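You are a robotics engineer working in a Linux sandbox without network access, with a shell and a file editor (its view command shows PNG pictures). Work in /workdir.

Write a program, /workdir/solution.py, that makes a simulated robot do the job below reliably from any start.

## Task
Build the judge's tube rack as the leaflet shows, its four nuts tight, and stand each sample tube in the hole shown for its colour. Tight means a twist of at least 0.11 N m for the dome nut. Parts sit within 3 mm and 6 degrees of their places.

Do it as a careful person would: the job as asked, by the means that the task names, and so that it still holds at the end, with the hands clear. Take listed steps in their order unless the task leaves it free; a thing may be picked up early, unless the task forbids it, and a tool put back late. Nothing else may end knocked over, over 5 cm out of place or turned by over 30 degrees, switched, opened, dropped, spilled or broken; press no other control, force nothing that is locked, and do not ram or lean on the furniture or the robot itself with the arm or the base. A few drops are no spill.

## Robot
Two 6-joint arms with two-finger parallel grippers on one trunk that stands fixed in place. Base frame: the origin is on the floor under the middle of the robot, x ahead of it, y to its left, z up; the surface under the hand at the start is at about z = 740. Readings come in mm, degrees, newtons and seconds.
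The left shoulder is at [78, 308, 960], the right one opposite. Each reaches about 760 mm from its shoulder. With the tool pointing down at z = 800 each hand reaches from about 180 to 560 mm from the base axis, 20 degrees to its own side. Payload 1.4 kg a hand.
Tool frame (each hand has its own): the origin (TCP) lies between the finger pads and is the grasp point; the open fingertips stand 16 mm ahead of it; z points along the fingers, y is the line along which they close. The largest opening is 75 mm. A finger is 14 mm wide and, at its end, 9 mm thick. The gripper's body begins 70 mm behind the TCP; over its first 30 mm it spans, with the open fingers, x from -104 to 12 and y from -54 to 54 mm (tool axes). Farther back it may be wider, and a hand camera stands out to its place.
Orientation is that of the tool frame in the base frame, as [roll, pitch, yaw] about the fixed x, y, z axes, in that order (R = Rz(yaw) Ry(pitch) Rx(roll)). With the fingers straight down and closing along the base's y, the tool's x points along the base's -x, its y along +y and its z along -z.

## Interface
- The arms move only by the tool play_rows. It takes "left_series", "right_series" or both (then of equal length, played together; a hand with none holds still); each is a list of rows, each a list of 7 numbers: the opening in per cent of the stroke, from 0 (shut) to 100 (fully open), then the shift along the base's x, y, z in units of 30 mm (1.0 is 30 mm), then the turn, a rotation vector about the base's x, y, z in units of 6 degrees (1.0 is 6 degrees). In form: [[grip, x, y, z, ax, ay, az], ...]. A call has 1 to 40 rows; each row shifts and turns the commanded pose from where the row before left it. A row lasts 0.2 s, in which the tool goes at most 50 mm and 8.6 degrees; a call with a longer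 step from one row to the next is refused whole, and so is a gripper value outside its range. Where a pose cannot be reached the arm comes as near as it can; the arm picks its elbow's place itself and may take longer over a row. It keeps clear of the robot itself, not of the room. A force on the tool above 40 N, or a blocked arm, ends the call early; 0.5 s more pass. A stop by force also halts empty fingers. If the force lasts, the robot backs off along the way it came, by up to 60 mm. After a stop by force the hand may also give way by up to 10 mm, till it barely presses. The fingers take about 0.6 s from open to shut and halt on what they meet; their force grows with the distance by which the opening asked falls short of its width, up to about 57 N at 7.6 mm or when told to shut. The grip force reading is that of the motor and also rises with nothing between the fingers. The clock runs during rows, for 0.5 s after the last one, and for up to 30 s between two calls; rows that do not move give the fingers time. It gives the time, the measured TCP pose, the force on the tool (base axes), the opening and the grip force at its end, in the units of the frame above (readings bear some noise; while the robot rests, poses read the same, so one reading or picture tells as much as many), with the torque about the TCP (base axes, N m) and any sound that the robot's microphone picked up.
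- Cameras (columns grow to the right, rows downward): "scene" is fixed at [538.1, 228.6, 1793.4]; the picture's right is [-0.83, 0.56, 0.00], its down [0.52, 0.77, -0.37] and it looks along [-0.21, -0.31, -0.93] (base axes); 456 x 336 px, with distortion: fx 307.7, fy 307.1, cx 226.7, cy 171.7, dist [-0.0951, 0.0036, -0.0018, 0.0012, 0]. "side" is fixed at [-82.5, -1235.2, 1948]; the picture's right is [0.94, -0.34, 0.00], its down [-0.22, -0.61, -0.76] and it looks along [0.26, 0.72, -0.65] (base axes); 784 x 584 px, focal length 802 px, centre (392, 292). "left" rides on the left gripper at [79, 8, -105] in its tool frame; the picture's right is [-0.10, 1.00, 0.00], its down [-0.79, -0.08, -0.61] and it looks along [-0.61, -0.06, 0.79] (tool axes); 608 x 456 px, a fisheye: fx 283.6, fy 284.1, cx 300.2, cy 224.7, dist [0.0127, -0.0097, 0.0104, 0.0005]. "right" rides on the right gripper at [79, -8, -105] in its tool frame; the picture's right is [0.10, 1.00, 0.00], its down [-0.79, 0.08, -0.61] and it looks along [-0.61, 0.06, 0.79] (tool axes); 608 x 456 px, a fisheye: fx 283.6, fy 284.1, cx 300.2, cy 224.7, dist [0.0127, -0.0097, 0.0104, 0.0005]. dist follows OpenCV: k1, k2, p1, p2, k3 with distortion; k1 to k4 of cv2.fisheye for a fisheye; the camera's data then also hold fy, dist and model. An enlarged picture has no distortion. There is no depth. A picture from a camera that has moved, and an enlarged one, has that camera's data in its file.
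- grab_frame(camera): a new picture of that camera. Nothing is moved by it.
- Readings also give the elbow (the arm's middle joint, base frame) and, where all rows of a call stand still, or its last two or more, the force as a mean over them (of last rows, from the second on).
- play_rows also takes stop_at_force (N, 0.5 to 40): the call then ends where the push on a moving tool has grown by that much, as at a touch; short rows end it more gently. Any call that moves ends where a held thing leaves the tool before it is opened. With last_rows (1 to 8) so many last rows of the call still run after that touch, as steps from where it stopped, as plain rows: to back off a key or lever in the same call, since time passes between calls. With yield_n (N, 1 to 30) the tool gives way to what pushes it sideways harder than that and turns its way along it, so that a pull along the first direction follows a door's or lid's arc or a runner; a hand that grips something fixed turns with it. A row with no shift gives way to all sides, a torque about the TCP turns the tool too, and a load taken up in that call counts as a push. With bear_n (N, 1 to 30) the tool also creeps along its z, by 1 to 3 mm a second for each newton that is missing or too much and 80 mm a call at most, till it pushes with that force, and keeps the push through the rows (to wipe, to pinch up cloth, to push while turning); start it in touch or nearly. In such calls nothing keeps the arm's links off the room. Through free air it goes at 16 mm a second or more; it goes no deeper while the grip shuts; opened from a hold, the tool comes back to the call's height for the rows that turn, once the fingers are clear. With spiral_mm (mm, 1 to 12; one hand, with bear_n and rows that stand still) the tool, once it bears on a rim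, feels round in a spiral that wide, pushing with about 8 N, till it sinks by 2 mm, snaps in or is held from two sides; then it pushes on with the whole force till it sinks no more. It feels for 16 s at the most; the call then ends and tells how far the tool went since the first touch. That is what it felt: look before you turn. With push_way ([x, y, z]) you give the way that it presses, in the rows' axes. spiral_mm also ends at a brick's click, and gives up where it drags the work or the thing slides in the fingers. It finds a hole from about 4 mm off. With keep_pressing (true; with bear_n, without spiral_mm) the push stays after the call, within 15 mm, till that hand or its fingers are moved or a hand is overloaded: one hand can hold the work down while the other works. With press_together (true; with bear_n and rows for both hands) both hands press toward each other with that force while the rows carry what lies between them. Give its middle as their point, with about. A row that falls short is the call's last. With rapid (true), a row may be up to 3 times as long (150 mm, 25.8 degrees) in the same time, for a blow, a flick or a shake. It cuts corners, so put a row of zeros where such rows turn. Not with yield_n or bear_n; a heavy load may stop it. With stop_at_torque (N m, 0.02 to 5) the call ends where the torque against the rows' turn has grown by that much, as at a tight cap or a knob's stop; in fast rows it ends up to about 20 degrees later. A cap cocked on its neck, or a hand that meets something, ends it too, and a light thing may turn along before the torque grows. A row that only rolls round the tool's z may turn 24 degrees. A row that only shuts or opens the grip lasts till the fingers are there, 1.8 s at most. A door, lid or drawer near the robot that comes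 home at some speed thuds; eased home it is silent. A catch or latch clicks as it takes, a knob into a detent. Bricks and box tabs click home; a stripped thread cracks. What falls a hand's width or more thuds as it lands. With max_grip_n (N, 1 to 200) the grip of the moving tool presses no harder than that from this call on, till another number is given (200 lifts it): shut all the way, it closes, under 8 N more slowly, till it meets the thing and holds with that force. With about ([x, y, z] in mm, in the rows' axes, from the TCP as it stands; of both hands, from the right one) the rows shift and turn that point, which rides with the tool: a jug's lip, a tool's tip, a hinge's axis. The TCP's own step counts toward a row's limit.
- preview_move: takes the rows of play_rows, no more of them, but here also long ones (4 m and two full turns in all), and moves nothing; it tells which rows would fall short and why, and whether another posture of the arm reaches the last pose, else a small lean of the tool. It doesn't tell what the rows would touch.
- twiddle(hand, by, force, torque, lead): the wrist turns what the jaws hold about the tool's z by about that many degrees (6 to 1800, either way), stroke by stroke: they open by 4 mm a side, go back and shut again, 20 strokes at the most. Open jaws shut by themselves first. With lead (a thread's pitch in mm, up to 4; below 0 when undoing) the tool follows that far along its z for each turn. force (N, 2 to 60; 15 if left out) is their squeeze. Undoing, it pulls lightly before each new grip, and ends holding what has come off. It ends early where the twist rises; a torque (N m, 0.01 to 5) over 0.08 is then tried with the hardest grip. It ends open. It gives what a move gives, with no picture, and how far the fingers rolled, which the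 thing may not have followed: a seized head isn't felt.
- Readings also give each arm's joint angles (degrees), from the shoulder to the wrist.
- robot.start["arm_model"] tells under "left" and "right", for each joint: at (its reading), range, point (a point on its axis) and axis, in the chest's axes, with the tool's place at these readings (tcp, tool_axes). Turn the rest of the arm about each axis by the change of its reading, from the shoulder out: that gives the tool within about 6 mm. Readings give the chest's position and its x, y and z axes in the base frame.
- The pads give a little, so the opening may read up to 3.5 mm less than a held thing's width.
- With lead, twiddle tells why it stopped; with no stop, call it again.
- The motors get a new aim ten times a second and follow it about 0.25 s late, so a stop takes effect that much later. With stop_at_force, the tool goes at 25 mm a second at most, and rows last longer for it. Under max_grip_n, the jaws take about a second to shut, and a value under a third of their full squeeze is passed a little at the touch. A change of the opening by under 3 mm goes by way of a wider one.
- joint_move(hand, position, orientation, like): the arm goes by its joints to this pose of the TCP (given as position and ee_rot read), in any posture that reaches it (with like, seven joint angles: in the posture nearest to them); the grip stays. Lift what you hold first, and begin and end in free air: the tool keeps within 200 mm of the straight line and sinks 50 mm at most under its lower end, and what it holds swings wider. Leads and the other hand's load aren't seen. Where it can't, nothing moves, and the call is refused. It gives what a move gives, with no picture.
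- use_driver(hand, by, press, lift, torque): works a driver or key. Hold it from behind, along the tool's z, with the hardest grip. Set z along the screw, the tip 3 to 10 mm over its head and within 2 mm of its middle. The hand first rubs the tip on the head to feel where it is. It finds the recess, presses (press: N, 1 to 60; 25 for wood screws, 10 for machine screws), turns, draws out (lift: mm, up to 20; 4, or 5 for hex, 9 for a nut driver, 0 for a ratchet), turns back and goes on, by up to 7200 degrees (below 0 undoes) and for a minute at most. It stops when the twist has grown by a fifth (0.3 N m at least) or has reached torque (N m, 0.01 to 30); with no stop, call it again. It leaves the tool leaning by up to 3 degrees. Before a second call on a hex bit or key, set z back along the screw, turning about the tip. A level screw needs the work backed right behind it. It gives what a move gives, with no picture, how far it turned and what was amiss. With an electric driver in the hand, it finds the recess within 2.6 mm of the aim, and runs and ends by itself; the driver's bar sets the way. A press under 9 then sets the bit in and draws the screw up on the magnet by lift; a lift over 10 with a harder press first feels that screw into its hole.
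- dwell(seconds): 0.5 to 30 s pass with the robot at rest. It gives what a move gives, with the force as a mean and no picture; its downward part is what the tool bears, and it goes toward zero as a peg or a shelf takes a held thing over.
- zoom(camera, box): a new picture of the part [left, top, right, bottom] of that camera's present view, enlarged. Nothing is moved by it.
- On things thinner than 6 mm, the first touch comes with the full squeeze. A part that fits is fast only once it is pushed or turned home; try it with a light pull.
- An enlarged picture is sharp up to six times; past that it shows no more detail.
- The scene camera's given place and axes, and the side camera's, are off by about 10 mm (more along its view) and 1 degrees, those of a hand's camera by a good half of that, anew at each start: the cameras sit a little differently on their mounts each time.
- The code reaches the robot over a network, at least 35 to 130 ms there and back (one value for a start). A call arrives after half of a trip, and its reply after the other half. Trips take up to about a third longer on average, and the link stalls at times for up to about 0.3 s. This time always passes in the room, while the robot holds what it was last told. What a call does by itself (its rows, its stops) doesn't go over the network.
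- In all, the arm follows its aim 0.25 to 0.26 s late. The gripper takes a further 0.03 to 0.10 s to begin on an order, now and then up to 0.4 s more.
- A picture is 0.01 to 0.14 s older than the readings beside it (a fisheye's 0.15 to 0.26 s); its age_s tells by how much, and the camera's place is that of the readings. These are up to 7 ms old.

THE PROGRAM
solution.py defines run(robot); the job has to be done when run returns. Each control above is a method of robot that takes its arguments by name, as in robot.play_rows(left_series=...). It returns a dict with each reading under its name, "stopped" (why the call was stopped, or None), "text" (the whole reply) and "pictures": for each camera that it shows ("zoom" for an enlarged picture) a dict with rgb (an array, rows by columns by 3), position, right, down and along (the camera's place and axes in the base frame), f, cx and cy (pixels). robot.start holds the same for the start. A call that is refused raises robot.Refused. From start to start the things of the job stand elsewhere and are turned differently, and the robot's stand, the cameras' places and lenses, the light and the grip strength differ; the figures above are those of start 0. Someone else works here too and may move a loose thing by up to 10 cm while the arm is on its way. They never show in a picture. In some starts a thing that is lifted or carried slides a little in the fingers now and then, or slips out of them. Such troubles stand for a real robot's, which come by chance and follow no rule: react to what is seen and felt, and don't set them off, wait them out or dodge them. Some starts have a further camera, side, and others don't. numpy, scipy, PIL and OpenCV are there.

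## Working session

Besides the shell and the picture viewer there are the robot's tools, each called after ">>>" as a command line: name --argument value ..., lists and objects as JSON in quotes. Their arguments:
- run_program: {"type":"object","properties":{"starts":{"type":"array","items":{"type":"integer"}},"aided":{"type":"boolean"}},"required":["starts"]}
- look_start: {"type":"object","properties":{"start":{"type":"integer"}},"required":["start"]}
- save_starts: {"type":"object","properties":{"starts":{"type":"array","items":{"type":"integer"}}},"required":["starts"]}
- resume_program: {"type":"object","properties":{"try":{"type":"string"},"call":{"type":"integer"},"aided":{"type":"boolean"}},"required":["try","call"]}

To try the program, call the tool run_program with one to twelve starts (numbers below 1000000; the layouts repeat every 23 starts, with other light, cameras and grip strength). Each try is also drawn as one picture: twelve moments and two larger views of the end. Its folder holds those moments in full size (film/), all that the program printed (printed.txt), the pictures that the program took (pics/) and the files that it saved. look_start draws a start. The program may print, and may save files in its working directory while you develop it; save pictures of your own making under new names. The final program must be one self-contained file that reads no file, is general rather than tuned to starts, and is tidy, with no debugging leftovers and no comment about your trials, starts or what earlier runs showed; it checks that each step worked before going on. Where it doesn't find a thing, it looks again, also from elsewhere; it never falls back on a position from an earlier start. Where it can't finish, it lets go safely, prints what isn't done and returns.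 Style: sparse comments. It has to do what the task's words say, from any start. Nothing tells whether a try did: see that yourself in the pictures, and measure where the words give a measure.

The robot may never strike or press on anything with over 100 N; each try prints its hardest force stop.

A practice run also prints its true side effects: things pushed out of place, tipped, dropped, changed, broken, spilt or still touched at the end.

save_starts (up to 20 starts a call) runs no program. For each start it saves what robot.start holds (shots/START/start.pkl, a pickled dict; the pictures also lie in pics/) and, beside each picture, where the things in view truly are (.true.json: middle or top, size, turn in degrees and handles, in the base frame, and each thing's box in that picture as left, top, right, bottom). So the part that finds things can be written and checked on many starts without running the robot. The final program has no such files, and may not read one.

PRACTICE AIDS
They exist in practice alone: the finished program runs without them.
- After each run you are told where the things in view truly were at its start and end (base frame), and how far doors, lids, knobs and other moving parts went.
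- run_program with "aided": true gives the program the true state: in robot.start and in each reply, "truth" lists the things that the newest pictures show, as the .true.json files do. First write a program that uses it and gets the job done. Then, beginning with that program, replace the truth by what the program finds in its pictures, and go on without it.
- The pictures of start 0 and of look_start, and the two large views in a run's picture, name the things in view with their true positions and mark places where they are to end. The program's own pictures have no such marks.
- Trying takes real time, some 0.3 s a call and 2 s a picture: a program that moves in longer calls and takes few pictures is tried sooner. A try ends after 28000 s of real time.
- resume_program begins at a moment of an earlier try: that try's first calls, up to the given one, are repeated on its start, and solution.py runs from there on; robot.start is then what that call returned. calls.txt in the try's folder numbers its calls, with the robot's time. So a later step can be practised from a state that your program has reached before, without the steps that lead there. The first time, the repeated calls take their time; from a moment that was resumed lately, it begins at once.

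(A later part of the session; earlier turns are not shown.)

```bash
cd /workdir; cat src/i_work.py
```

```text
# ---------------------------------------------------------------- looking round

VIEWS = {  # x, y, z, heading, lean, roll
    "left": [(340, 140, 950, 50, -15, 20), (270, 160, 960, -15, 25, -20), (250, -50, 925, 0, 25, -5),
             (470, -90, 955, 0, 35, -30), (530, 50, 930, 10, 30, 15), (460, 80, 985, -60, 25, 0),
             (500, 180, 945, -35, 50, 30), (550, 70, 940, -60, 40, 35), (390, 320, 965, -90, -20, 25),
             (530, 440, 955, -30, 20, 15), (490, 430, 925, -45, 40, 5), (330, 460, 965, -65, 5, 15),
             (320, 460, 960, -35, 25, 30), (230, 460, 945, -20, 40, -5)],
    "right": [(470, -330, 935, 65, 35, 25), (360, -470, 950, 30, 50, -15), (440, -470, 930, 65, 15, -5),
              (470, -310, 930, 85, -20, -30), (420, -190, 940, 90, 25, -20), (510, -260, 940, 75, 40, -5),
              (510, -320, 1000, 55, 35, -35), (560, -140, 940, 65, 45, -30), (490, 40, 950, 25, 30, 30),
              (420, 40, 955, -10, 30, -35), (380, 30, 1020, 30, 25, 10), (360, 10, 935, 55, 45, 15),
              (260, 30, 945, -5, 30, -25), (270, -110, 935, 0, 30, 15)]}


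def parking(hand):
    return frame((270, 470 * hand.side, 990), facing(hand.side * 30 * DEG))


def look_round(hand, offset):
    pictures = []
    for view in VIEWS[hand.name]:
        with contextlib.suppress(Trouble):
            hand.swing([hand.joints(frame(view[:3] + offset, facing(*np.array(view[3:]) * DEG)))], still=3)
            pictures.append(hand.look())
    hand.swing([hand.joints(parking(hand))])
    return pictures


def locate_resting(picture, pose, outline, reach, play=1.0):
    """Fits the outline of a thing that rests on level ground, whose height is known within some play."""
    ground = frame(pose[:3, 3])
    score, moved = locate(picture, [ground], moved_outline(outline, inv(ground) @ pose), reach, (4, 4, play, 0.1, 0.1, 15), ground)
    return score, moved @ inv(ground) @ pose


def search_part(picture, place, kind, lying):
    """How well a kind of part that rests near a place explains a close look, and in which pose."""
    half, reach = EZ * SIZES[kind][0] / 2, 17 if lying and kind == "long" else 9
    poses = [shifted(pose, place) for pose in resting_poses(kind, lying)]
    trials = [slide(picture, [pose], OUTLINES[kind], reach, round(0.4 * picture.scale(place), 1)) for pose in poses]
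    found = []
    for pose, _ in sorted(trials, key=lambda trial: -trial[1])[:3]:
        middle = picture.at_height(picture.project(apply(pose, half)), apply(poses[0], half)[2])
        found.append(locate_resting(picture, shifted(pose, middle - apply(pose, half)), OUTLINES[kind], 1))
    return best_of(found)


def examine_part(picture, part, scene):
    """Tells from a close look what a small part is and how it rests."""
    grounds = {scene.ground(point) for point in corners(frame(part.middle), 9, 9)}
    found = []
    for lying in (part.lying, not part.lying):
        for z, kind in itertools.product(grounds, SMALL):
            place = picture.at_height(picture.project(np.r_[part.middle[:2], scene.ground(part.middle)]), z)
            score, pose = search_part(picture, place, kind, lying)
            found.append((score + 0.06 * (kind != "short") - 0.05 * lying, kind, pose, z))
        score, kind, pose, z = best_of(found)
        if score > 0.76:
            break
    if score < 0.57:
        raise Lost("a small part is not where it was")
    part.kind, part.pose, part.ground = kind, pose, z
    part.settle()


def examine_tube(picture, tube):
    score, pose = locate_resting(tube.channel(picture), tube.pose, tube.outline, 8, 1.5)
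    if score < 0.35:
        raise Lost("a tube is not where it was")
    tube.pose = pose


def examine_slab(picture, slab):
    """Measures anew where the rack or a loose plate is. A faint match counts only close to where it was."""
    resting = flat((*slab.place[:2], BASE_TOP if slab.kind == "base" else slab.place[2]), yaw_of(slab.pose))
    deeper = unit(slab.place - picture.pose[:3, 3])

    def search(reach, poses):
        return locate(picture, poses, slab.outline, reach, (3 * reach, 3 * reach, 3, 0.7, 0.7, reach), resting)

    found = [search(4, [shifted(resting, deeper * depth)]) for depth in (0, -4, 4, -9, 9)]
    if best_of(found)[0] < 0.68:
        found += [search(20, [shifted(resting @ flat((0, 0, 0), (a + b) * DEG), deeper * depth) for b in (-4, 0, 4)])
                  for a in (0, -12, 12) for depth in (0, -12, 12)]
    found = [(score, pose) for score, pose in found
             if score > 0.55 or score > 0.35 and np.all(np.less(apart(pose, resting), (6, 2.5 * DEG)))]
    if not found:
        raise Lost(f"the {slab.kind} is not where it was")
    slab.pose = best_of(found)[1]


def examine_again(picture, thing, eye):
    """Settles the place of a thing that was just seen from elsewhere, which left its distance in doubt."""
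    axes = frame(thing.middle, Rotation.align_vectors([unit(thing.middle - eye)], [EZ])[0].as_matrix())
    outline = moved_outline(thing.outline, inv(axes) @ thing.pose)
    score, moved = locate(thing.channel(picture), [axes], outline, 3, (1.2, 1.2, 3, 0.3, 0.3, 0.3), axes)
    if score < 0.2:
        raise Lost(f"a {thing.kind} is no longer where it was")
    if score > 0.55 and apart(moved, axes)[0] < 6:
        thing.pose = moved @ inv(axes) @ thing.pose


def examine_held(picture, thing, held):
    """Measures how a thing sits in the fingers, where it may have slid. Returns its pose in the tool's axes, or None."""
    view, deeper = thing.channel(picture), unit(held[:3, 3] - picture.hand.model.mount[:3, 3])
    spread = (2, 2, 1.5, 2, 2, 1.5) if thing.kind == "plate" else (1.5, 1.5, 1.5, 1.2, 1.2, 8)
    score, pose = best_of(locate(view, [picture.tool @ shifted(held, deeper * depth)], thing.outline, 2, spread)
                          for depth in (0, -2, 2))
    if score < 0.65 and thing.kind != "tube":
        slid = [frame(EZ * 11, turn(EY * a * DEG)) @ frame(-EZ * 11) @ shifted(held, deeper * depth)
                for a in (0, -6, 6, -14, 14) for depth in (-5, 0, 5)]
        other, elsewhere = best_of(locate(view, [picture.tool @ trial], thing.outline, 8, spread) for trial in slid)
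        if other > max(score + 0.08, 0.58):
            score, pose = other, elsewhere
    return inv(picture.tool) @ pose if score > 0.5 else None


def examine_tip(picture, tip):
    """By how much a rod's tip is off from where the rack's outline puts it."""
    score, fitted = locate(picture, [frame(tip)], tip_outline, 2.5, (1.5, 1.5, 1.5, 0.1, 0.1, 0.1), frame(tip))
    return (fitted[:3, 3] - tip) * (score > 0.5)


def examine_seat(hand, rack, part):
    """Whether a part is seen in its place on the rack, and the pose in which it is seen."""
    pose = rack.pose @ part.pose
    if part.kind == "plate":
        score, fitted = locate(mask_hand(hand.look()), [pose], part.outline, 2, (2, 2, 4, 3, 3, 1), pose)
        return score > 0.48 and abs(apply(inv(pose) @ fitted, RODS)[:, 2]).max() < 8, fitted
    picture = mask_hand(hand.zoom(apply(pose, EZ * (105 if part.kind == "tube" else SIZES[part.kind][0] / 2)), 30))
    if part.kind == "nut":
        trials = [pose @ flat(EZ * z, a * DEG) for a in range(0, 60, 10) for z in (0.5, 2.5, 4.5)]
        score, fitted = locate(picture, trials, part.outline, 1.5, (1, 1, 1.5, 2, 2, 10))
        return score > 0.5, fitted
    score, fitted = locate(part.channel(picture), [pose], part.outline, 5 if part.kind == "tube" else 2, (2, 2, 1, 1, 1, 1), pose)
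    if part.kind != "tube":
        rival, beside = vote([picture], flat(pose[:3, 3]), part.outline, 15)
        if norm(beside[:3, 3] - pose[:3, 3]) > 6.5 and locate_resting(picture, beside, part.outline, 1)[0] > score + 0.08:
            return False, beside
    return score > 0.45, fitted


# ---------------------------------------------------------------- picking and placing

def clear_above(hand, M, relief, opening, load=None, least=0):
    """The lowest pose above a given one that has room all round, or else the highest in reach."""
    found = M
    for height in range(10, 260, 10):
        cost, q = posture_cost(hand, shifted(M, EZ * height))
        if cost == np.inf:
            break
        found = shifted(M, EZ * height)
        if height >= least and clearance(hand, q, relief, opening, load, found) == MARGINS[0]:
            break
    return found


def short_of(hand, M):
    return hand.tool[2, 3] - M[2, 3]


PECKS = [[(0, 0), (1.5, 0), (-1.5, 0), (3, 0), (-3, 0)],  # toward the camera, and across
         [(0, 0), (0, 1.5), (0, -1.5), (2, 0), (-2, 0)],
         [(0, 0), (2, 2), (-2, -2), (2, -2), (-2, 2)]]


class Spanner:
    """A hand that stands over a nut to turn it, between a first and a last heading."""
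    SIXTH, HEIGHT = 60 * DEG, 4

    def __init__(self, hand, nut, foot, flats, first, last):
        self.hand, self.nut, self.foot, self.first, self.last = hand, nut, foot, first, last
        self.heading, self.lead = first - (first - flats) % self.SIXTH, np.zeros(3)

    def pose(self, heading, height=HEIGHT):
        return nut_grip(self.foot, heading, height)

    def settle(self):
        """Lowers the open fingers round the nut, and feels for the plate with them."""
        hand = self.hand
        hand.glide(self.pose(self.heading, 25))
        hand.trim(self.pose(self.heading, 25), 1.0, 2)
        off = hand.touch(self.pose(self.heading, 0))
        if off > 7.5:
            raise Trouble("the fingers met a nut on their way down")
        self.foot = self.foot + EZ * np.clip(off, -3, 5)
        hand.glide(self.pose(self.heading), 10)

    def arc(self, opening, end, pace, push=0, **options):
        """Sets the fingers and swings to a heading, with the command pushed down beyond the nut."""
        hand = self.hand
        hand.grip = opening
        shares = eased(int(abs(end - self.heading) / (pace * DEG)) + 1)
        poses = [shifted(hand.as_read(hand.joints(self.pose(a))), self.lead - push * EZ)
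                 for a in self.heading + (end - self.heading) * shares]
        stopped = hand.play([hand.aim] + poses, 1, rapid=pace > 8, **options)
        self.heading = end + wrap(yaw_of(hand.tool) - np.pi - end - 1.5) + 1.5 if stopped else end
        self.lead *= not stopped
        return stopped

    def shift(self, heading):
        """Takes a new grip on the flats that are next to a heading, inside the swing."""
        sixths = (heading - self.heading) / self.SIXTH
        return self.arc(NUT_GAP, self.heading + self.SIXTH * np.trunc(sixths + 0.02 * np.sign(sixths)), 18)

    def stroke(self):
        """Turns the nut on with a light grip. Returns why the arm stopped, if it did."""
        start, miss = self.heading, self.hand.tool[:3, 3] - self.pose(self.heading)[:3, 3]
        push = 2 if 1.5 < self.nut.turns < 7.5 else 3.5
        stopped = self.arc(0, self.last, 8, push, max_grip_n=20, stop_at_torque=0.1)
        self.nut.turns += (start - self.heading) / (2 * np.pi)
        self.lead = np.clip(self.lead - miss / 2 * (not stopped), -6, 6)
        return stopped

    def twist(self, count):
        twists = [self.hand.twist]
        while len(twists) < count:
            self.hand.play([], 1)
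            twists.append(self.hand.twist)
        return np.mean(twists)

    def tighten(self, idle):
        """Turns the nut with the hardest grip, leaning on the rack so that it stays. Returns whether the nut got tight."""
        tight, first = False, self.heading
        self.hand.fingers(0, 200, 3)
        while not tight and self.heading - 4 * DEG > max(self.last, first - 45 * DEG):
            if self.arc(0, self.heading - 4 * DEG, 6, 7):
                raise Trouble("the arm was stopped")
            tight = self.twist(1) - idle > 0.17 and self.twist(4) - idle > 0.2
        self.arc(0, self.heading + 1.5 * DEG, 6)
        return tight


class Worker:
    def __init__(self, robot):
        self.hands = [Hand(robot, name) for name in ("left", "right")]
        self.scene, self.calibration = Scene(), Calibration(self.hands)
        self.surveys = 0
        self.hand = self.thing = self.taken = None
        self.held = self.grasped = self.gripped = None

    @property
    def load(self):
        """Points on the held thing in the tool's axes. The heavy base is given room to sag."""
        if self.thing is None:
            return None
        return apply(self.held, box_points((-82, -50, -35), (82, 37, 0), 12) if self.thing.kind == "base" else self.thing.body)

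    def carry(self, stopped=None):
        """Checks that a move ran to its end, and that what the hand held is still in it."""
        if self.thing and stopped:
            self.hand.play([], 4)
        if self.thing and self.hand.opening < self.gripped / 3:
            kind, self.thing = self.thing.kind, None
            raise Lost(f"a {kind} slipped out of the fingers")
        if stopped:
            raise Trouble("the arm was stopped")

    def above(self, hand, M, least=0):
        return clear_above(hand, M, self.scene.relief(self.thing), max(hand.grip, hand.opening), self.load, least)

    def rise(self, hand, least=0):
        self.carry(hand.glide(self.above(hand, hand.tool, least)))

    def go(self, hand, M):
        stopped = travel(hand, M, self.scene.relief(self.thing), self.load)
        self.carry(stopped or apart(hand.tool, M)[0] > (40 if self.thing is self.scene.rack else 18))

    def park(self, hand):
        if not hand.parked:
            self.rise(hand)
            self.go(hand, parking(hand))
            hand.parked = True

    def use(self, hand):
        for other in self.hands:
            if other is not hand:
                self.park(other)
        self.hand, hand.parked = hand, False

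    def survey(self):
        """Looks over the table with both hands' cameras, from a little elsewhere each time."""
        for hand in self.hands:
            if self.scene.rack:
                self.park(hand)
            hand.grip, hand.parked = STROKE, True
            hand.swing([hand.joints(parking(hand))])
        offset = turn(EZ * 2.4 * self.surveys) @ np.array([22, 0, 12]) * (self.surveys > 0)
        pictures = [picture for hand in self.hands for picture in look_round(hand, offset)]
        self.surveys += 1
        self.take_in(pictures)

    def take_in(self, pictures):
        if self.scene.rack:
            self.scene.take_in_slabs([mask_hand(picture) for picture in pictures])
        else:
            self.calibration.begin(pictures)
            self.calibration.refine(pictures, self.scene.take_in_slabs(pictures), 10)
        if self.scene.rack:
            self.scene.take_in_rest(pictures)

    def feel_table(self, hand):
        """Touches the table with the fingertips, which tells the hand's height better than pictures do."""
        hand.grounded, M = True, plan_touch(self.scene, hand)
        if M is not None:
            self.use(hand)
            hand.grip = 20
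            self.go(hand, self.above(hand, M, 30))
            self.carry(hand.glide(shifted(M, EZ * 12)))
            hand.trim(shifted(M, EZ * 12), 1.0, 2)
            off = hand.touch(M)
            self.rise(hand, 30)
            hand.model.lower(off * (-4.5 < off < 7))

    def view(self, point):
        hand, M = plan_view(self.scene, self.hands, point)
        self.use(hand)
        hand.grip = 50
        self.go(hand, M)
        hand.play([], 1)
        return hand

    def look_out(self, hand, slab, M):
        """Takes the hand to where it has a good view of a slab, near a given pose."""
        relief, opening = self.scene.relief(self.thing), max(hand.grip, hand.opening)
        self.go(hand, plan_lookout(hand, M, slab, relief, opening, self.load))
        self.carry(hand.play([], 1))

    def picture_of(self, hand, thing):
        if thing.kind not in SIZES:
            return mask_hand(hand.look(), self.load)
        return mask_hand(hand.zoom(apply(thing.pose, EZ * 105), 30) if thing.kind == "tube" else hand.zoom(thing.middle, 38))

    def examine(self, hand, thing):
        """Measures where a thing is. Returns the place from which it was seen."""
        picture = self.picture_of(hand, thing)
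        try:
            if thing.kind in SMALL:
                examine_part(picture, thing, self.scene)
            else:
                (examine_tube if thing.kind == "tube" else examine_slab)(picture, thing)
        except Lost:
            self.scene.dismiss(thing)
            raise
        thing.examined = True
        return picture.pose[:3, 3]

    def reach_for(self, plan):
        """Brings the open fingers round a thing. Returns its pose, or None if a closer look calls for another plan."""
        thing, hand, hold = plan.thing, plan.hand, plan.hold
        self.use(hand)
        hand.grip, before = plan.pick.opening, copy.copy(thing)
        over = self.above(hand, plan.pick.pose @ hold.tool, 60)
        if thing.kind == "plate":
            self.look_out(hand, thing, over)
        else:
            self.go(hand, over)
            hand.play([], 1)
        eye = self.examine(hand, thing)
        if (thing.kind, thing.lying) != (before.kind, before.lying) or norm(thing.middle - before.middle) > 12:
            return None
        near = [pose for pose in hold.poses(thing) if apart(pose, plan.pick.pose)[1] < 32 * DEG]
        pose = best_stance(hand, hold.tool, near, self.scene.relief(thing), [hand.grip]).pose
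        if pose is None:
            return None
        spin, over = inv(thing.pose) @ pose, shifted(pose @ hold.tool, over[:3, 3] - (plan.pick.pose @ hold.tool)[:3, 3])
        if apart(hand.tool, over)[0] > 20:
            self.go(hand, over)
        self.carry(hand.glide(over, still=0))
        self.carry(hand.glide(shifted(pose @ hold.tool, EZ * 22), still=3))
        examine_again(self.picture_of(hand, thing), thing, eye)
        grasp = thing.pose @ spin @ hold.tool
        hand.trim(shifted(grasp, EZ * 22), 1.0)
        self.carry(hand.onward(grasp, still=2))
        hand.trim(grasp, 1.0, 1)
        if short_of(hand, grasp) > 3.8:
            raise Trouble("the fingers met something on their way down")
        if abs(grasp[2, 1]) > 0.1:
            hand.onward(shifted(grasp, -2 * EZ))
        return thing.pose @ spin

    def pick(self, plan):
        """Picks a thing up. Returns False if a closer look calls for another plan."""
        thing, hand, hold = plan.thing, plan.hand, plan.hold
        pose = self.reach_for(plan)
        if pose is None:
            return False
        for _ in range(3):
            self.held = inv(hand.tool) @ pose
            if not hand.fingers(0, hold.force):
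                break
            hand.glide(shifted(hand.tool, EZ))
        if not max(-3.8, -hold.width / 2) < hand.opening - hold.width < 3 + 2 * hold.rough:
            hand.fingers(plan.pick.opening)
            raise Trouble(f"the fingers missed the {thing.kind}")
        if thing.kind in SIZES:
            self.held[1, 3] = inv(hold.tool)[1, 3]
        if thing.kind in SMALL:
            resting = hand.tool @ self.held
            resting[2, 3] = thing.ground + thing.lying * SIZES[thing.kind][1]
            self.held = inv(hand.tool) @ resting
        self.thing, self.taken, self.grasped, self.gripped = thing, plan, self.held, hand.opening
        plan.pick.pose = pose
        self.scene.loose = [other for other in self.scene.loose if other is not thing]
        self.rise(hand, 20)
        return True

    def let_go(self, opening):
        self.hand.fingers(opening)
        thing, self.thing = self.thing, None
        return thing

    def measure_held(self, picture):
        held = examine_held(picture, self.thing, self.held)
        if held is not None:
            self.held = held
        elif self.thing.kind != "tube" and self.thing.tries < 3:
            raise Trouble(f"the {self.thing.kind} does not sit well in the fingers")

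    def depth_shift(self, seated, goal):
        """Pictures leave distances in doubt, but a part that has not slid has a known height. Returns the shift that this calls for."""
        tool, sight = seated @ inv(self.held), unit(self.held[:3, 3] - self.hand.model.mount[:3, 3])
        if goal.kind not in SMALL or norm(cross((self.held - self.grasped)[:3, 3], sight)) > 2.8:
            return np.zeros(3)
        ray, lacking = tool[:3, :3] @ sight, BASE_TOP + goal.local[2, 3] - (tool @ self.grasped)[2, 3]
        return ray * np.clip(lacking * ray[2] / (ray[2] ** 2 + 0.16), -5, 5)

    def hover(self, goal, spin, height):
        """Brings the held thing over the rack, measuring both. Returns the pose that it is to have on its seat."""
        hand, rack, kind = self.hand, self.scene.rack, goal.kind

        def aim():
            return shifted(goal.pose @ spin @ inv(self.held), EZ * height)

        if kind == "plate":
            self.rise(hand)
            self.look_out(hand, rack, self.above(hand, aim()))
            eye = self.examine(hand, rack)
        if apart(hand.tool, aim())[0] > 25:
            self.go(hand, self.above(hand, aim()))
        for _ in range(3):
            self.carry(hand.glide(aim(), still=2))
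            hand.trim(aim(), 1.5, 1)
            self.carry(hand.play([], 1))
            picture, off = mask_hand(hand.look()), np.zeros(3)
            if kind == "plate":
                examine_again(mask_hand(copy.copy(picture), self.load), rack, eye)
            else:
                examine_slab(mask_hand(picture, self.load), rack)
                along, radius = (105, 25) if kind == "tube" else (SIZES[kind][0] / 2 - 8, SIZES[kind][0] / 2 + 18)
                picture = mask_hand(hand.zoom(apply(hand.tool @ self.held, EZ * along), radius))
            self.measure_held(picture)
            if kind in SMALL:
                off = examine_tip(mask_hand(picture, self.load), apply(rack.pose, np.r_[goal.local[:2, 3], ROD_TIP]))
            if np.all(np.less(apart(hand.tool, shifted(aim(), off)), (6, 4 * DEG))):
                break
        seated = shifted(goal.pose @ spin, off)
        return shifted(seated, self.depth_shift(seated, goal))

    def peck(self, mouth, depth):
        """Presses down lightly past a pose of the tool. Returns how far above it the tool stays, and how far aside."""
        self.hand.trim(shifted(mouth, EZ * 3.5), 0.7)
        self.carry(self.hand.onward(shifted(mouth, -EZ * depth), 5, 3))
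        return short_of(self.hand, mouth), norm((self.hand.tool - mouth)[:2, 3])

    def seek(self, goal, spin):
        """Pecks about the held thing's way in till it enters. Returns the pose that it is to have on its seat.

        A nut enters only a little, so the height of the rod's tip is first felt with its rim.
        """
        hand, kind, nut = self.hand, goal.kind, goal.kind == "nut"
        for offsets in PECKS:
            centre, heights = self.hover(goal, spin, goal.entry + 14), []
            across = unit(hand.tool[:3, 1] * (1, 1, 0)) * {"tube": 3, "plate": 1.5}.get(kind, 1)
            for x, y in [(0, 4.5)] * nut + offsets:
                pose = shifted(centre, x * cross(EZ, across) + y * across)
                mouth = shifted(pose @ inv(self.held), EZ * goal.entry)
                height, aside = self.peck(mouth, 7 if nut else 9)
                heights.append(height)
                if kind == "tube" and height < -5.5:
                    return centre
                if aside < 4.5 and (1.7 < max(heights) - height < 4.8 if nut else height < -5.5):
                    return pose
                self.carry(hand.glide(shifted(mouth, EZ * max(4, height + 3)), 10))
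        raise Trouble(f"the {kind} does not go in")

    def lower(self, seated):
        """Lowers the held thing till the tool has a pose, and shifts it a little where it sticks."""
        hand = self.hand
        for aside in (0, 1.5, -1.5):
            stopped = hand.onward(shifted(seated, (aside, aside, 0)), 10, 2)
            self.carry()
            if not stopped and short_of(hand, seated) < 6:
                return
            hand.glide(shifted(seated, EZ * (short_of(hand, seated) + 4)), 10)

    def thread_on(self, goal, end):
        """Takes the held thing over a rod or into a hole of the rack, and lets go. If it slips, it may be there all the same."""
        hand, rack = self.hand, self.scene.rack
        part = Thing(goal.kind, goal.local, self.thing.colour)
        try:
            pose = self.seek(goal, inv(goal.pose) @ end.pose)
            if goal.kind != "nut":
                self.lower(shifted(pose @ inv(self.held), EZ * (end.drop + 1)))
            self.let_go(end.opening)
        finally:
            if self.thing is None:
                rack.parts.append(part)
        self.rise(hand, 30)
        if part.kind == "plate":
            self.look_out(hand, rack, hand.tool)
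        hand.play([], 1)
        part.examined = examine_seat(hand, rack, part)[0]

    def set_down(self, pose, drop, opening):
        """Sets the held thing down in a pose."""
        hand = self.hand
        end = shifted(pose @ inv(self.held), EZ * (drop - 0.5))
        self.go(hand, self.above(hand, end, 15))
        self.carry(hand.glide(shifted(end, EZ * 12), 15, 2))
        if self.thing.kind == "base":
            self.carry(hand.glide(end, 10, 2))
        else:
            hand.trim(shifted(end, EZ * 12), 1.5, 1)
            hand.onward(end, 6, 2)
        thing = self.let_go(opening)
        thing.pose, thing.ground = pose, None
        if thing.kind != "base":
            self.scene.loose.append(thing)
        self.rise(hand, 50)
        if thing.kind == "plate":
            self.look_out(hand, thing, hand.tool)
        hand.play([], 1)
        self.examine(hand, thing)

    def confirm(self, part):
        """Looks at a part of the rack from elsewhere, and strikes it off if it is not there."""
        rack = self.scene.rack
        hand = self.view(apply(rack.pose, part.place + EZ * (SIZES[part.kind][0] if part.kind in SIZES else 0)))
        picture, bare = mask_hand(hand.look()), copy.copy(rack)
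        bare.parts = [other for other in rack.parts if other is not part]
        try:
            examine_slab(picture, rack)
        except Lost:
            rack.examined = False
            examine_slab(picture, bare)
            rack.pose, rack.examined = bare.pose, True
        part.examined = examine_seat(hand, rack, part)[0]
        if not part.examined:
            rack.parts = bare.parts
            raise Lost(f"a {part.kind} is not in its place")

    def screw_down(self, nut):
        """Turns a nut stroke by stroke till it seats, and tightens it."""
        rack = self.scene.rack
        hand, first, last = plan_strokes(self.scene, self.hands, nut)
        if hand is None:
            raise Trouble("no hand can turn a nut")
        self.use(hand)
        hand.grip = NUT_GAP
        self.go(hand, self.above(hand, nut_grip(apply(rack.pose, nut.place), first, 4), 30))
        hand.play([], 1)
        self.examine(hand, rack)
        nut.examined, pose = examine_seat(hand, rack, nut)
        if not nut.examined:
            raise Trouble("a nut is not seen on its rod")
        spanner = Spanner(hand, nut, apply(rack.pose, nut.place), yaw_of(pose), first, last)
        spanner.settle()
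        idle, stops, most = [0.03], 0, nut.turns + 9
        for _ in range(60):
            stops = stops + 1 if spanner.stroke() else 0
            if not 12 < hand.opening < 18:
                nut.examined = False
                raise Trouble("the fingers missed the nut")
            idle += [hand.twist] * (not stops)
            self.carry(spanner.shift(first))
            if stops and (nut.turns > 4.5 or stops > 2):
                nut.tight = spanner.tighten(np.median(idle))
                self.carry(spanner.shift(spanner.heading if nut.tight else first))
            if nut.tight or nut.turns > most:
                break
        if not nut.tight:
            raise Trouble("a nut does not seat")
        self.rise(hand, 30)
        hand.play([], 1)
        self.examine(hand, rack)
```

```bash
cd /workdir; cat src/j_job.py src/g_scene.py
```

```text
# ---------------------------------------------------------------- the job

NAMES = {"short": "short spacers", "long": "long spacers", "plate": "plates", "nut": "tight nuts", "tube": "tubes"}


class Job(Worker):
    def __init__(self, robot):
        super().__init__(robot)
        self.robot = robot
        self.stale, self.sited, self.troubled = True, False, False

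    def wanted_pairs(self):
        """The loose things that could go onto the rack next, each with its seat."""
        kind, seats = self.scene.rack.open_seats()
        things = sorted((thing for thing in self.scene.loose if thing.kind == kind), key=lambda thing: thing.place[0])
        return [(thing, seat) for seat in seats for thing in things if kind != "tube" or thing.colour == self.scene.colour_for(seat)]

    def inspect(self, part):
        """Looks closely at a small part of doubtful kind, or at something that may be one."""
        scene = self.scene
        scene.leads = [lead for lead in scene.leads if lead is not part]
        try:
            self.examine(self.view(part.middle), part)
        except Lost:
            return scene.dismiss(part)
        taken = [other.middle for other in scene.loose] + list(apply(scene.rack.pose, RODS))
        if norm((taken - part.middle)[:, :2], axis=1).min() > 7:
            scene.loose.append(part)

    def search_for(self, kind):
        """Looks for a part that is needed among those that were taken for another kind."""
        scene = self.scene
        doubtful = [thing for thing in scene.loose if thing.kind in SMALL and not thing.examined]
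        doubtful.sort(key=lambda thing: (scene.lacking(thing.kind) >= 0, thing.score))
        if kind not in SMALL or not doubtful + scene.leads:
            raise Lost(f"no {kind} is to be had")
        self.inspect((doubtful + scene.leads)[0])

    def move(self, plan):
        plan.thing.tries += 1
        if plan.thing.tries > 6 and plan.thing is not self.scene.rack:
            self.scene.dismiss(plan.thing)
            raise Lost(f"a {plan.thing.kind} cannot be brought to its place")
        picked = self.pick(plan)
        if picked and plan.goal.on_rack:
            self.thread_on(plan.goal, plan.end)
        elif picked:
            self.set_down(plan.end.pose, plan.end.drop, plan.end.opening)
        return picked

    def add(self, kind):
        """Makes a move toward getting a part of a kind onto the rack."""
        known = kind != "tube" or self.scene.colours_agree()
        plan = plan_part(self.scene, self.hands, self.wanted_pairs()) if known else Plan()
        if plan.hand:
            self.move(plan)
        else:
            self.search_for(kind)

    def look_over(self):
        self.survey()
        scene = self.scene
        if not (scene.rack and scene.rack.examined and scene.colours):
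            raise Lost("the base or the leaflet is not to be seen")
        self.stale = False

    def advance(self):
        """Does the next thing that is to be done. Returns False if nothing is left."""
        scene, rack = self.scene, self.scene.rack
        unsure = [part for part in rack.parts if not part.examined] if rack and rack.examined else []
        for thing in scene.loose + [rack] * bool(rack):
            thing.settle()
        if unsure:
            self.confirm(unsure[0])
        elif self.stale:
            self.look_over()
        elif not all(hand.grounded for hand in self.hands):
            self.feel_table(next(hand for hand in self.hands if not hand.grounded))
        elif scene.lacking(*SMALL) > 0 and scene.leads:
            self.inspect(scene.leads[0])
        elif not self.sited:
            plan = plan_site(scene, self.hands)
            self.sited = not plan.hand or rack.tries > 3 or self.move(plan)
        elif any(part.kind == "nut" and not part.tight for part in rack.parts):
            self.screw_down(next(part for part in rack.parts if part.kind == "nut" and not part.tight))
        elif not rack.open_seats()[1]:
            return False
        else:
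            self.add(rack.open_seats()[0])
        return True

    def put_aside(self):
        """Sets the held thing down: a small part on a free spot if one can be reached, all else where it came from."""
        thing, taken = self.thing, self.taken
        for spot in free_spots(self.scene, self.hands, thing) if thing.kind in SMALL else ():
            end = Goal(self.scene, thing, spot).stance(self.hand, inv(self.held), self.gripped + 1, taken.hold.rough and thing.lying)
            if end.pose is not None:
                return self.set_down(end.pose, end.drop, end.opening)
        self.set_down(taken.pick.pose, 1.5, taken.pick.opening)

    def recover(self):
        """Frees the hand after a step that went wrong, and makes it prefer other postures."""
        hand = self.hand
        if hand and not hand.parked:
            hand.shunned.append((hand.q, 1.0))
            if not self.thing and hand.grip == 0:
                hand.fingers(hand.opening + 9)
            self.rise(hand, 20)
        if self.thing:
            self.put_aside()
        self.troubled = False

    def progress(self):
        return sum(part.examined + part.tight for part in self.scene.rack.parts) if self.scene.rack else 0

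    def work(self):
        """Goes on till all is done, or till setbacks pile up without progress."""
        setbacks, most = [], 0
        while setbacks.count(most) < 10 and len(setbacks) < 40:
            try:
                if self.troubled:
                    self.recover()
                elif not self.advance():
                    break
            except (Trouble, self.robot.Refused) as trouble:
                print("Setback:", trouble)
                self.troubled, self.stale = True, self.stale or isinstance(trouble, Lost)
                setbacks.append(most)
            most = max(most, self.progress())

    def finish(self):
        """Leaves both hands empty and clear, and tells what is not done."""
        if self.troubled:
            with contextlib.suppress(Trouble):
                self.recover()
        if self.thing:
            height = apply(self.hand.tool, self.load)[:, 2].min() - TABLE
            with contextlib.suppress(Trouble):
                self.hand.glide(shifted(self.hand.tool, -EZ * height), stop_at_force=12)
            self.let_go(self.taken.pick.opening)
        for hand in self.hands:
            with contextlib.suppress(Trouble):
                self.park(hand)
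        parts = self.scene.rack.parts if self.scene.rack else []
        for kind, name in NAMES.items():
            done = sum(part.kind == kind and part.examined and (part.tight or kind != "nut") for part in parts)
            if done < COUNTS[kind]:
                print(f"Not done: {COUNTS[kind] - done} of the {name}")


def run(robot):
    job = Job(robot)
    job.work()
    job.finish()


# ---------------------------------------------------------------- the scene

STEPS = [("short", RODS), ("plate", [EZ * 18]), ("long", RODS + EZ * 18), ("plate", [EZ * 60]),
         ("nut", RODS + EZ * 60), ("tube", HOLES)]


def crosses_slab(camera, points, z):
    """Whether the line of sight to each point meets a slab of the rack at that height, and whether before the point."""
    t = (z - camera[2]) / np.where(points[:, 2] == camera[2], 1e-6, points[:, 2] - camera[2])
    hit = camera + t[:, None] * (points - camera)
    return (abs(hit[:, 0]) < 75) & (abs(hit[:, 1]) < 30) & (t > 0), t < 1


def covers_place(pose, x, y, place):
    return np.all(abs(apply(inv(pose), place)[:2]) < (x, y))


class Rack(Thing):
    """The base, with the parts built onto it posed in its own axes."""

    def __init__(self, pose):
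        super().__init__("base", pose)
        self.parts = []

    @property
    def decks(self):
        return [0.0] + [part.place[2] for part in self.parts if part.kind == "plate"]

    def settle(self):
        self.pose = flat((*self.place[:2], BASE_TOP), yaw_of(self.pose))

    def empty(self, kind, seats):
        return [seat for seat in seats if not any(part.kind == kind and norm(part.place - seat) < 1 for part in self.parts)]

    def open_seats(self):
        """The kind of part that comes next, and the places that still lack one, in the handiest order."""
        for kind, seats in STEPS:
            outward = 1 if kind == "nut" else -1
            seats = sorted(self.empty(kind, seats), key=lambda seat: abs(seat[0]) * 10 + outward * apply(self.pose, seat)[0])
            if seats:
                return kind, seats
        return None, []

    def bare_from(self, rod):
        return max([0] + [part.points[:, 2].max() for part in self.parts
                          if part.kind == "plate" or norm((part.place - rod)[:2]) < 1])

    def outline(self, camera):
        rows = [label_outline(camera)]
        rows += [side_edges(camera, rod, 2.45, self.bare_from(rod) + 2, ROD_TIP - 2, 0, 5) for rod in RODS
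                 if self.bare_from(rod) < ROD_TIP - 6]
        rows += [side_edges(camera, part.place, 6, 2, 36, 0, 6) for part in self.parts if part.kind == "long"]
        rows = np.vstack(rows)
        for z in self.decks[1:]:
            rows = rows[~np.all(crosses_slab(camera, rows[:, :3], z), 0)]
        for deck in self.decks:
            rim = moved_outline(lambda eye: slab_outline(eye, 4 if deck else 8), frame(EZ * deck))(camera)
            rim = rim[(rim[:, 1] > -28) | (abs(rim[:, 0]) > 42) | (deck > 0)]
            for z in set(self.decks) - {deck}:
                rim = rim[~crosses_slab(camera, rim[:, :3], z)[0]]
            rows = np.vstack([rows, rim])
        return rows

    def raise_on(self, relief, without, spared):
        """Draws the rack into a relief, but for some of its parts and the rod at a spared place."""
        relief.block(corners(self.pose, 74, 29), BASE_TOP + self.decks[-1])
        relief.block(apply(self.pose, grid((-30, 30), (-43, -29), (0,))), BASE_TOP - 2)
        for rod in RODS:
            if spared is None or norm((rod - spared)[:2]) > 1:
                relief.post(apply(self.pose, rod), 2.5, BASE_TOP + ROD_TIP)
        for part in self.parts:
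            if part not in without:
                relief.block(apply(self.pose, part.points), BASE_TOP + part.points[:, 2].max())


class Scene:
    """What is known of the table."""

    def __init__(self):
        self.board = self.leaflet = self.rack = self.colours = self.table = None
        self.stand, self.block, self.loose, self.leads, self.blanks = [], [], [], [], []

    def wanted(self, kind):
        return COUNTS[kind] - sum(part.kind == kind for part in self.rack.parts)

    def lacking(self, *kinds):
        """How many things of these kinds are neither on the rack nor known to lie about."""
        return sum(map(self.wanted, kinds)) - sum(thing.kind in kinds for thing in self.loose)

    def dismiss(self, thing):
        """Forgets a thing that a close look did not bear out."""
        thing.examined = False
        self.loose = [other for other in self.loose if other is not thing]
        self.blanks.append(thing.middle)

    def dismissed(self, thing):
        return any(norm((thing.middle - blank)[:2]) < 8 for blank in self.blanks)

    def ground(self, place):
        if covers_place(self.rack.pose, 74, 29, place):
            return BASE_TOP + self.rack.decks[-1]
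        return BOARD_TOP if self.board and covers_place(self.board.pose, 75, 100, place) else TABLE

    def relief(self, *without, spared=None):
        relief = Relief()
        if self.board:
            relief.block(corners(self.board.pose, 75, 100), BOARD_TOP)
            for peg in PEGS:
                relief.post(apply(self.board.pose, peg), 1.5, BOARD_TOP + 11)
        if self.leaflet is not None:
            for depth in range(0, 140, 7):
                relief.block(apply(self.leaflet, grid((depth - 2, 200), (-218, 218), (0,))), TABLE + 10 + 2.2 * depth)
        for points in self.stand + self.block + [thing.points for thing in self.loose if thing not in without]:
            relief.block(points, points[:, 2].max())
        if self.rack and self.rack not in without:
            self.rack.raise_on(relief, without, spared)
        return relief

    def covers(self):
        """The corners of what hides the table."""
        hiding = [thing.points for thing in self.loose + [self.rack] if thing.kind in ("base", "plate", "tube")]
        hiding += [apply(self.rack.pose, part.points) for part in self.rack.parts]
        hiding += [apply(self.rack.pose, grid((-32, 32), (-45, -29), (-11, -2)))]
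        return hiding + [np.vstack(pieces) for pieces in (self.stand, self.block) if pieces]

    def note_stand(self, plates):
        if len(plates) == 2 and abs(norm(plates[0].place - plates[1].place) - 90) < 8:
            middle = frame((plates[0].place + plates[1].place) / 2, plates[0].pose[:3, :3])
            self.stand = [apply(middle, grid(x, y, z)) for x, y, z in (
                ((-55, -41), (-83, 83), (-18, -4)), ((41, 55), (-83, 83), (-18, -4)), ((-41, 41), (-8, 8), (-18, -12)))]

    def note_block(self, tubes):
        if len(tubes) == 6:
            middle, sides, angle = cv2.minAreaRect(np.float32([tube.place[:2] for tube in tubes]))
            if max(sides) < 115:
                x, y = np.array(sides) / 2 + 25
                self.block = [apply(flat((*middle, TABLE), angle * DEG), grid((-x, x), (-y, y), (0, 42)))]

    def take_in_slabs(self, pictures):
        """Finds the board, the base and the loose plates. Returns them."""
        view, count = mosaic(pictures, level(750))
        allowed = table_top(view) & (count > 1)
        self.board = find_board(view) or self.board
        slabs = find_slabs(view, allowed)
        if self.rack:
            self.find_rack(pictures, slabs, allowed)
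        else:
            self.rack = next((Rack(slab.pose) for slab in slabs if slab.kind == "base"), None)
            if not self.rack:
                return []
            self.rack.examined = True
        plates = [slab for slab in slabs if slab.kind == "plate" and norm(slab.place - self.rack.place) > 50]
        plates = plates[:self.wanted("plate")]
        for plate in plates:
            heights = [frame((*plate.place[:2], z), plate.pose[:3, :3]) for z in (PLATE_TOP, self.ground(plate.place) + 4)]
            plate.pose = best_of(vote(best_views(pictures, plate.place, 6), pose, slab_outline, 8) for pose in heights)[1]
        self.loose = plates + [thing for thing in self.loose if thing.kind in SMALL and thing.examined]
        return [mark for mark in (self.board, self.rack) if mark] + plates

    def find_rack(self, pictures, slabs, allowed):
        """Finds the rack again. With parts on it, it is taken not to have turned round."""
        rack, poses = self.rack, [slab.pose for slab in slabs if slab.kind == "base"]
        if rack.parts:
            tops = find_slabs(mosaic(pictures, level(BASE_TOP + rack.decks[-1] - 1))[0], allowed)
            poses = [flat((*top.place[:2], BASE_TOP), yaw_of(rack.pose) + wrap(yaw_of(top.pose) - yaw_of(rack.pose), np.pi))
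                     for top in tops]
        poses = [pose @ flat((0, 0, 0), a * DEG) for pose in poses for a in (-2, 0, 2)] + [rack.pose]
        score, pose = best_of(vote(best_views(pictures, pose[:3, 3], 5), pose, rack.outline, 6) for pose in poses)
        rack.examined = score > 0.4
        if rack.examined:
            rack.pose = pose

    def take_in_rest(self, pictures):
        view = mosaic(pictures, level(TABLE + 1))[0]
        if not self.colours:
            self.leaflet = find_leaflet(view)
            if self.leaflet is None:
                return
        self.table = table_top(view) & ~region(apply(self.leaflet, grid((-6, 300), (-220, 220), (0,))))
        known = [thing for thing in self.loose if thing.kind in SMALL]
        self.loose = [thing for thing in self.loose if thing.kind == "plate"]
        self.note_stand(self.loose)
        self.take_in_tubes(pictures)
        if not self.colours_agree():
            self.colours = read_map(pictures, self.leaflet) or self.colours
        self.leads = []
        if self.lacking(*SMALL):
            self.take_in_parts(pictures, known)

    def take_in_tubes(self, pictures):
        placed = [apply(self.rack.pose, part.place) for part in self.rack.parts if part.kind == "tube"]
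        tubes = [tube for tube in find_tubes(pictures, self.leaflet) if tube.score > (0.45 if self.dismissed(tube) else 0.1)
                 and all(norm(tube.place - place) > 17 for place in placed)][:self.wanted("tube")]
        self.note_block(tubes)
        self.loose += tubes

    def colours_agree(self):
        """Whether the tubes that stand about are those that the leaflet shows for the empty holes."""
        empty = self.rack.empty("tube", HOLES)
        return self.colours and sorted(map(self.colour_for, empty)) == sorted(t.colour for t in self.loose if t.kind == "tube")

    def colour_for(self, hole):
        return self.colours[norm(HOLES - hole, axis=1).argmin()]

    def take_in_parts(self, pictures, known):
        """Finds spacers and nuts. Those that are not clearly seen, nor known from a close look, are kept as leads."""
        rack, views = self.rack, covered(pictures, self.covers())
        table = self.table & ~region(corners(rack.pose, 76, 31))
        if self.board:
            board, pegs = self.board.pose, [region(corners(self.board.pose @ frame(peg), 6, 6)) for peg in PEGS]
            parts = find_parts(views, TABLE, table & ~region(corners(board, 75, 100)))
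            parts += find_parts(views, BOARD_TOP, region(corners(board, 73, 98)) & ~np.any(pegs, 0))
        else:
            parts = find_parts(views, TABLE, table)
        if rack.parts:
            rods = [region(corners(rack.pose @ frame(rod), 6, 6)) for rod in RODS]
            parts += find_parts(pictures, BASE_TOP + rack.decks[-1], region(corners(rack.pose, 71, 26)) & ~np.any(rods, 0), True)
        for part in parts:
            part.score -= 0.25 * (not self.on_table(part.place[None], 25)[0]) + 0.2 * self.dismissed(part)
        found = [thing for thing in known if any(norm((thing.middle - part.place)[:2]) < 12 for part in parts)]
        for part in sorted(parts, key=lambda part: -part.score):
            if all(norm((other.points - part.place)[:, :2], axis=1).min() > 8.5 for other in found):
                found.append(part)
        count = self.lacking(*SMALL)
        self.loose += [part for part in found[:count] if part.examined or part.score > 0.68]
        self.leads = [part for part in found[:count + 6] if part not in self.loose]

    def on_table(self, points, margin):
        inside = cv2.distanceTransform(np.uint8(np.pad(self.table, 1)), cv2.DIST_L2, 3)[1:-1, 1:-1] * CELL
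        return map_values(inside, points) > margin
```

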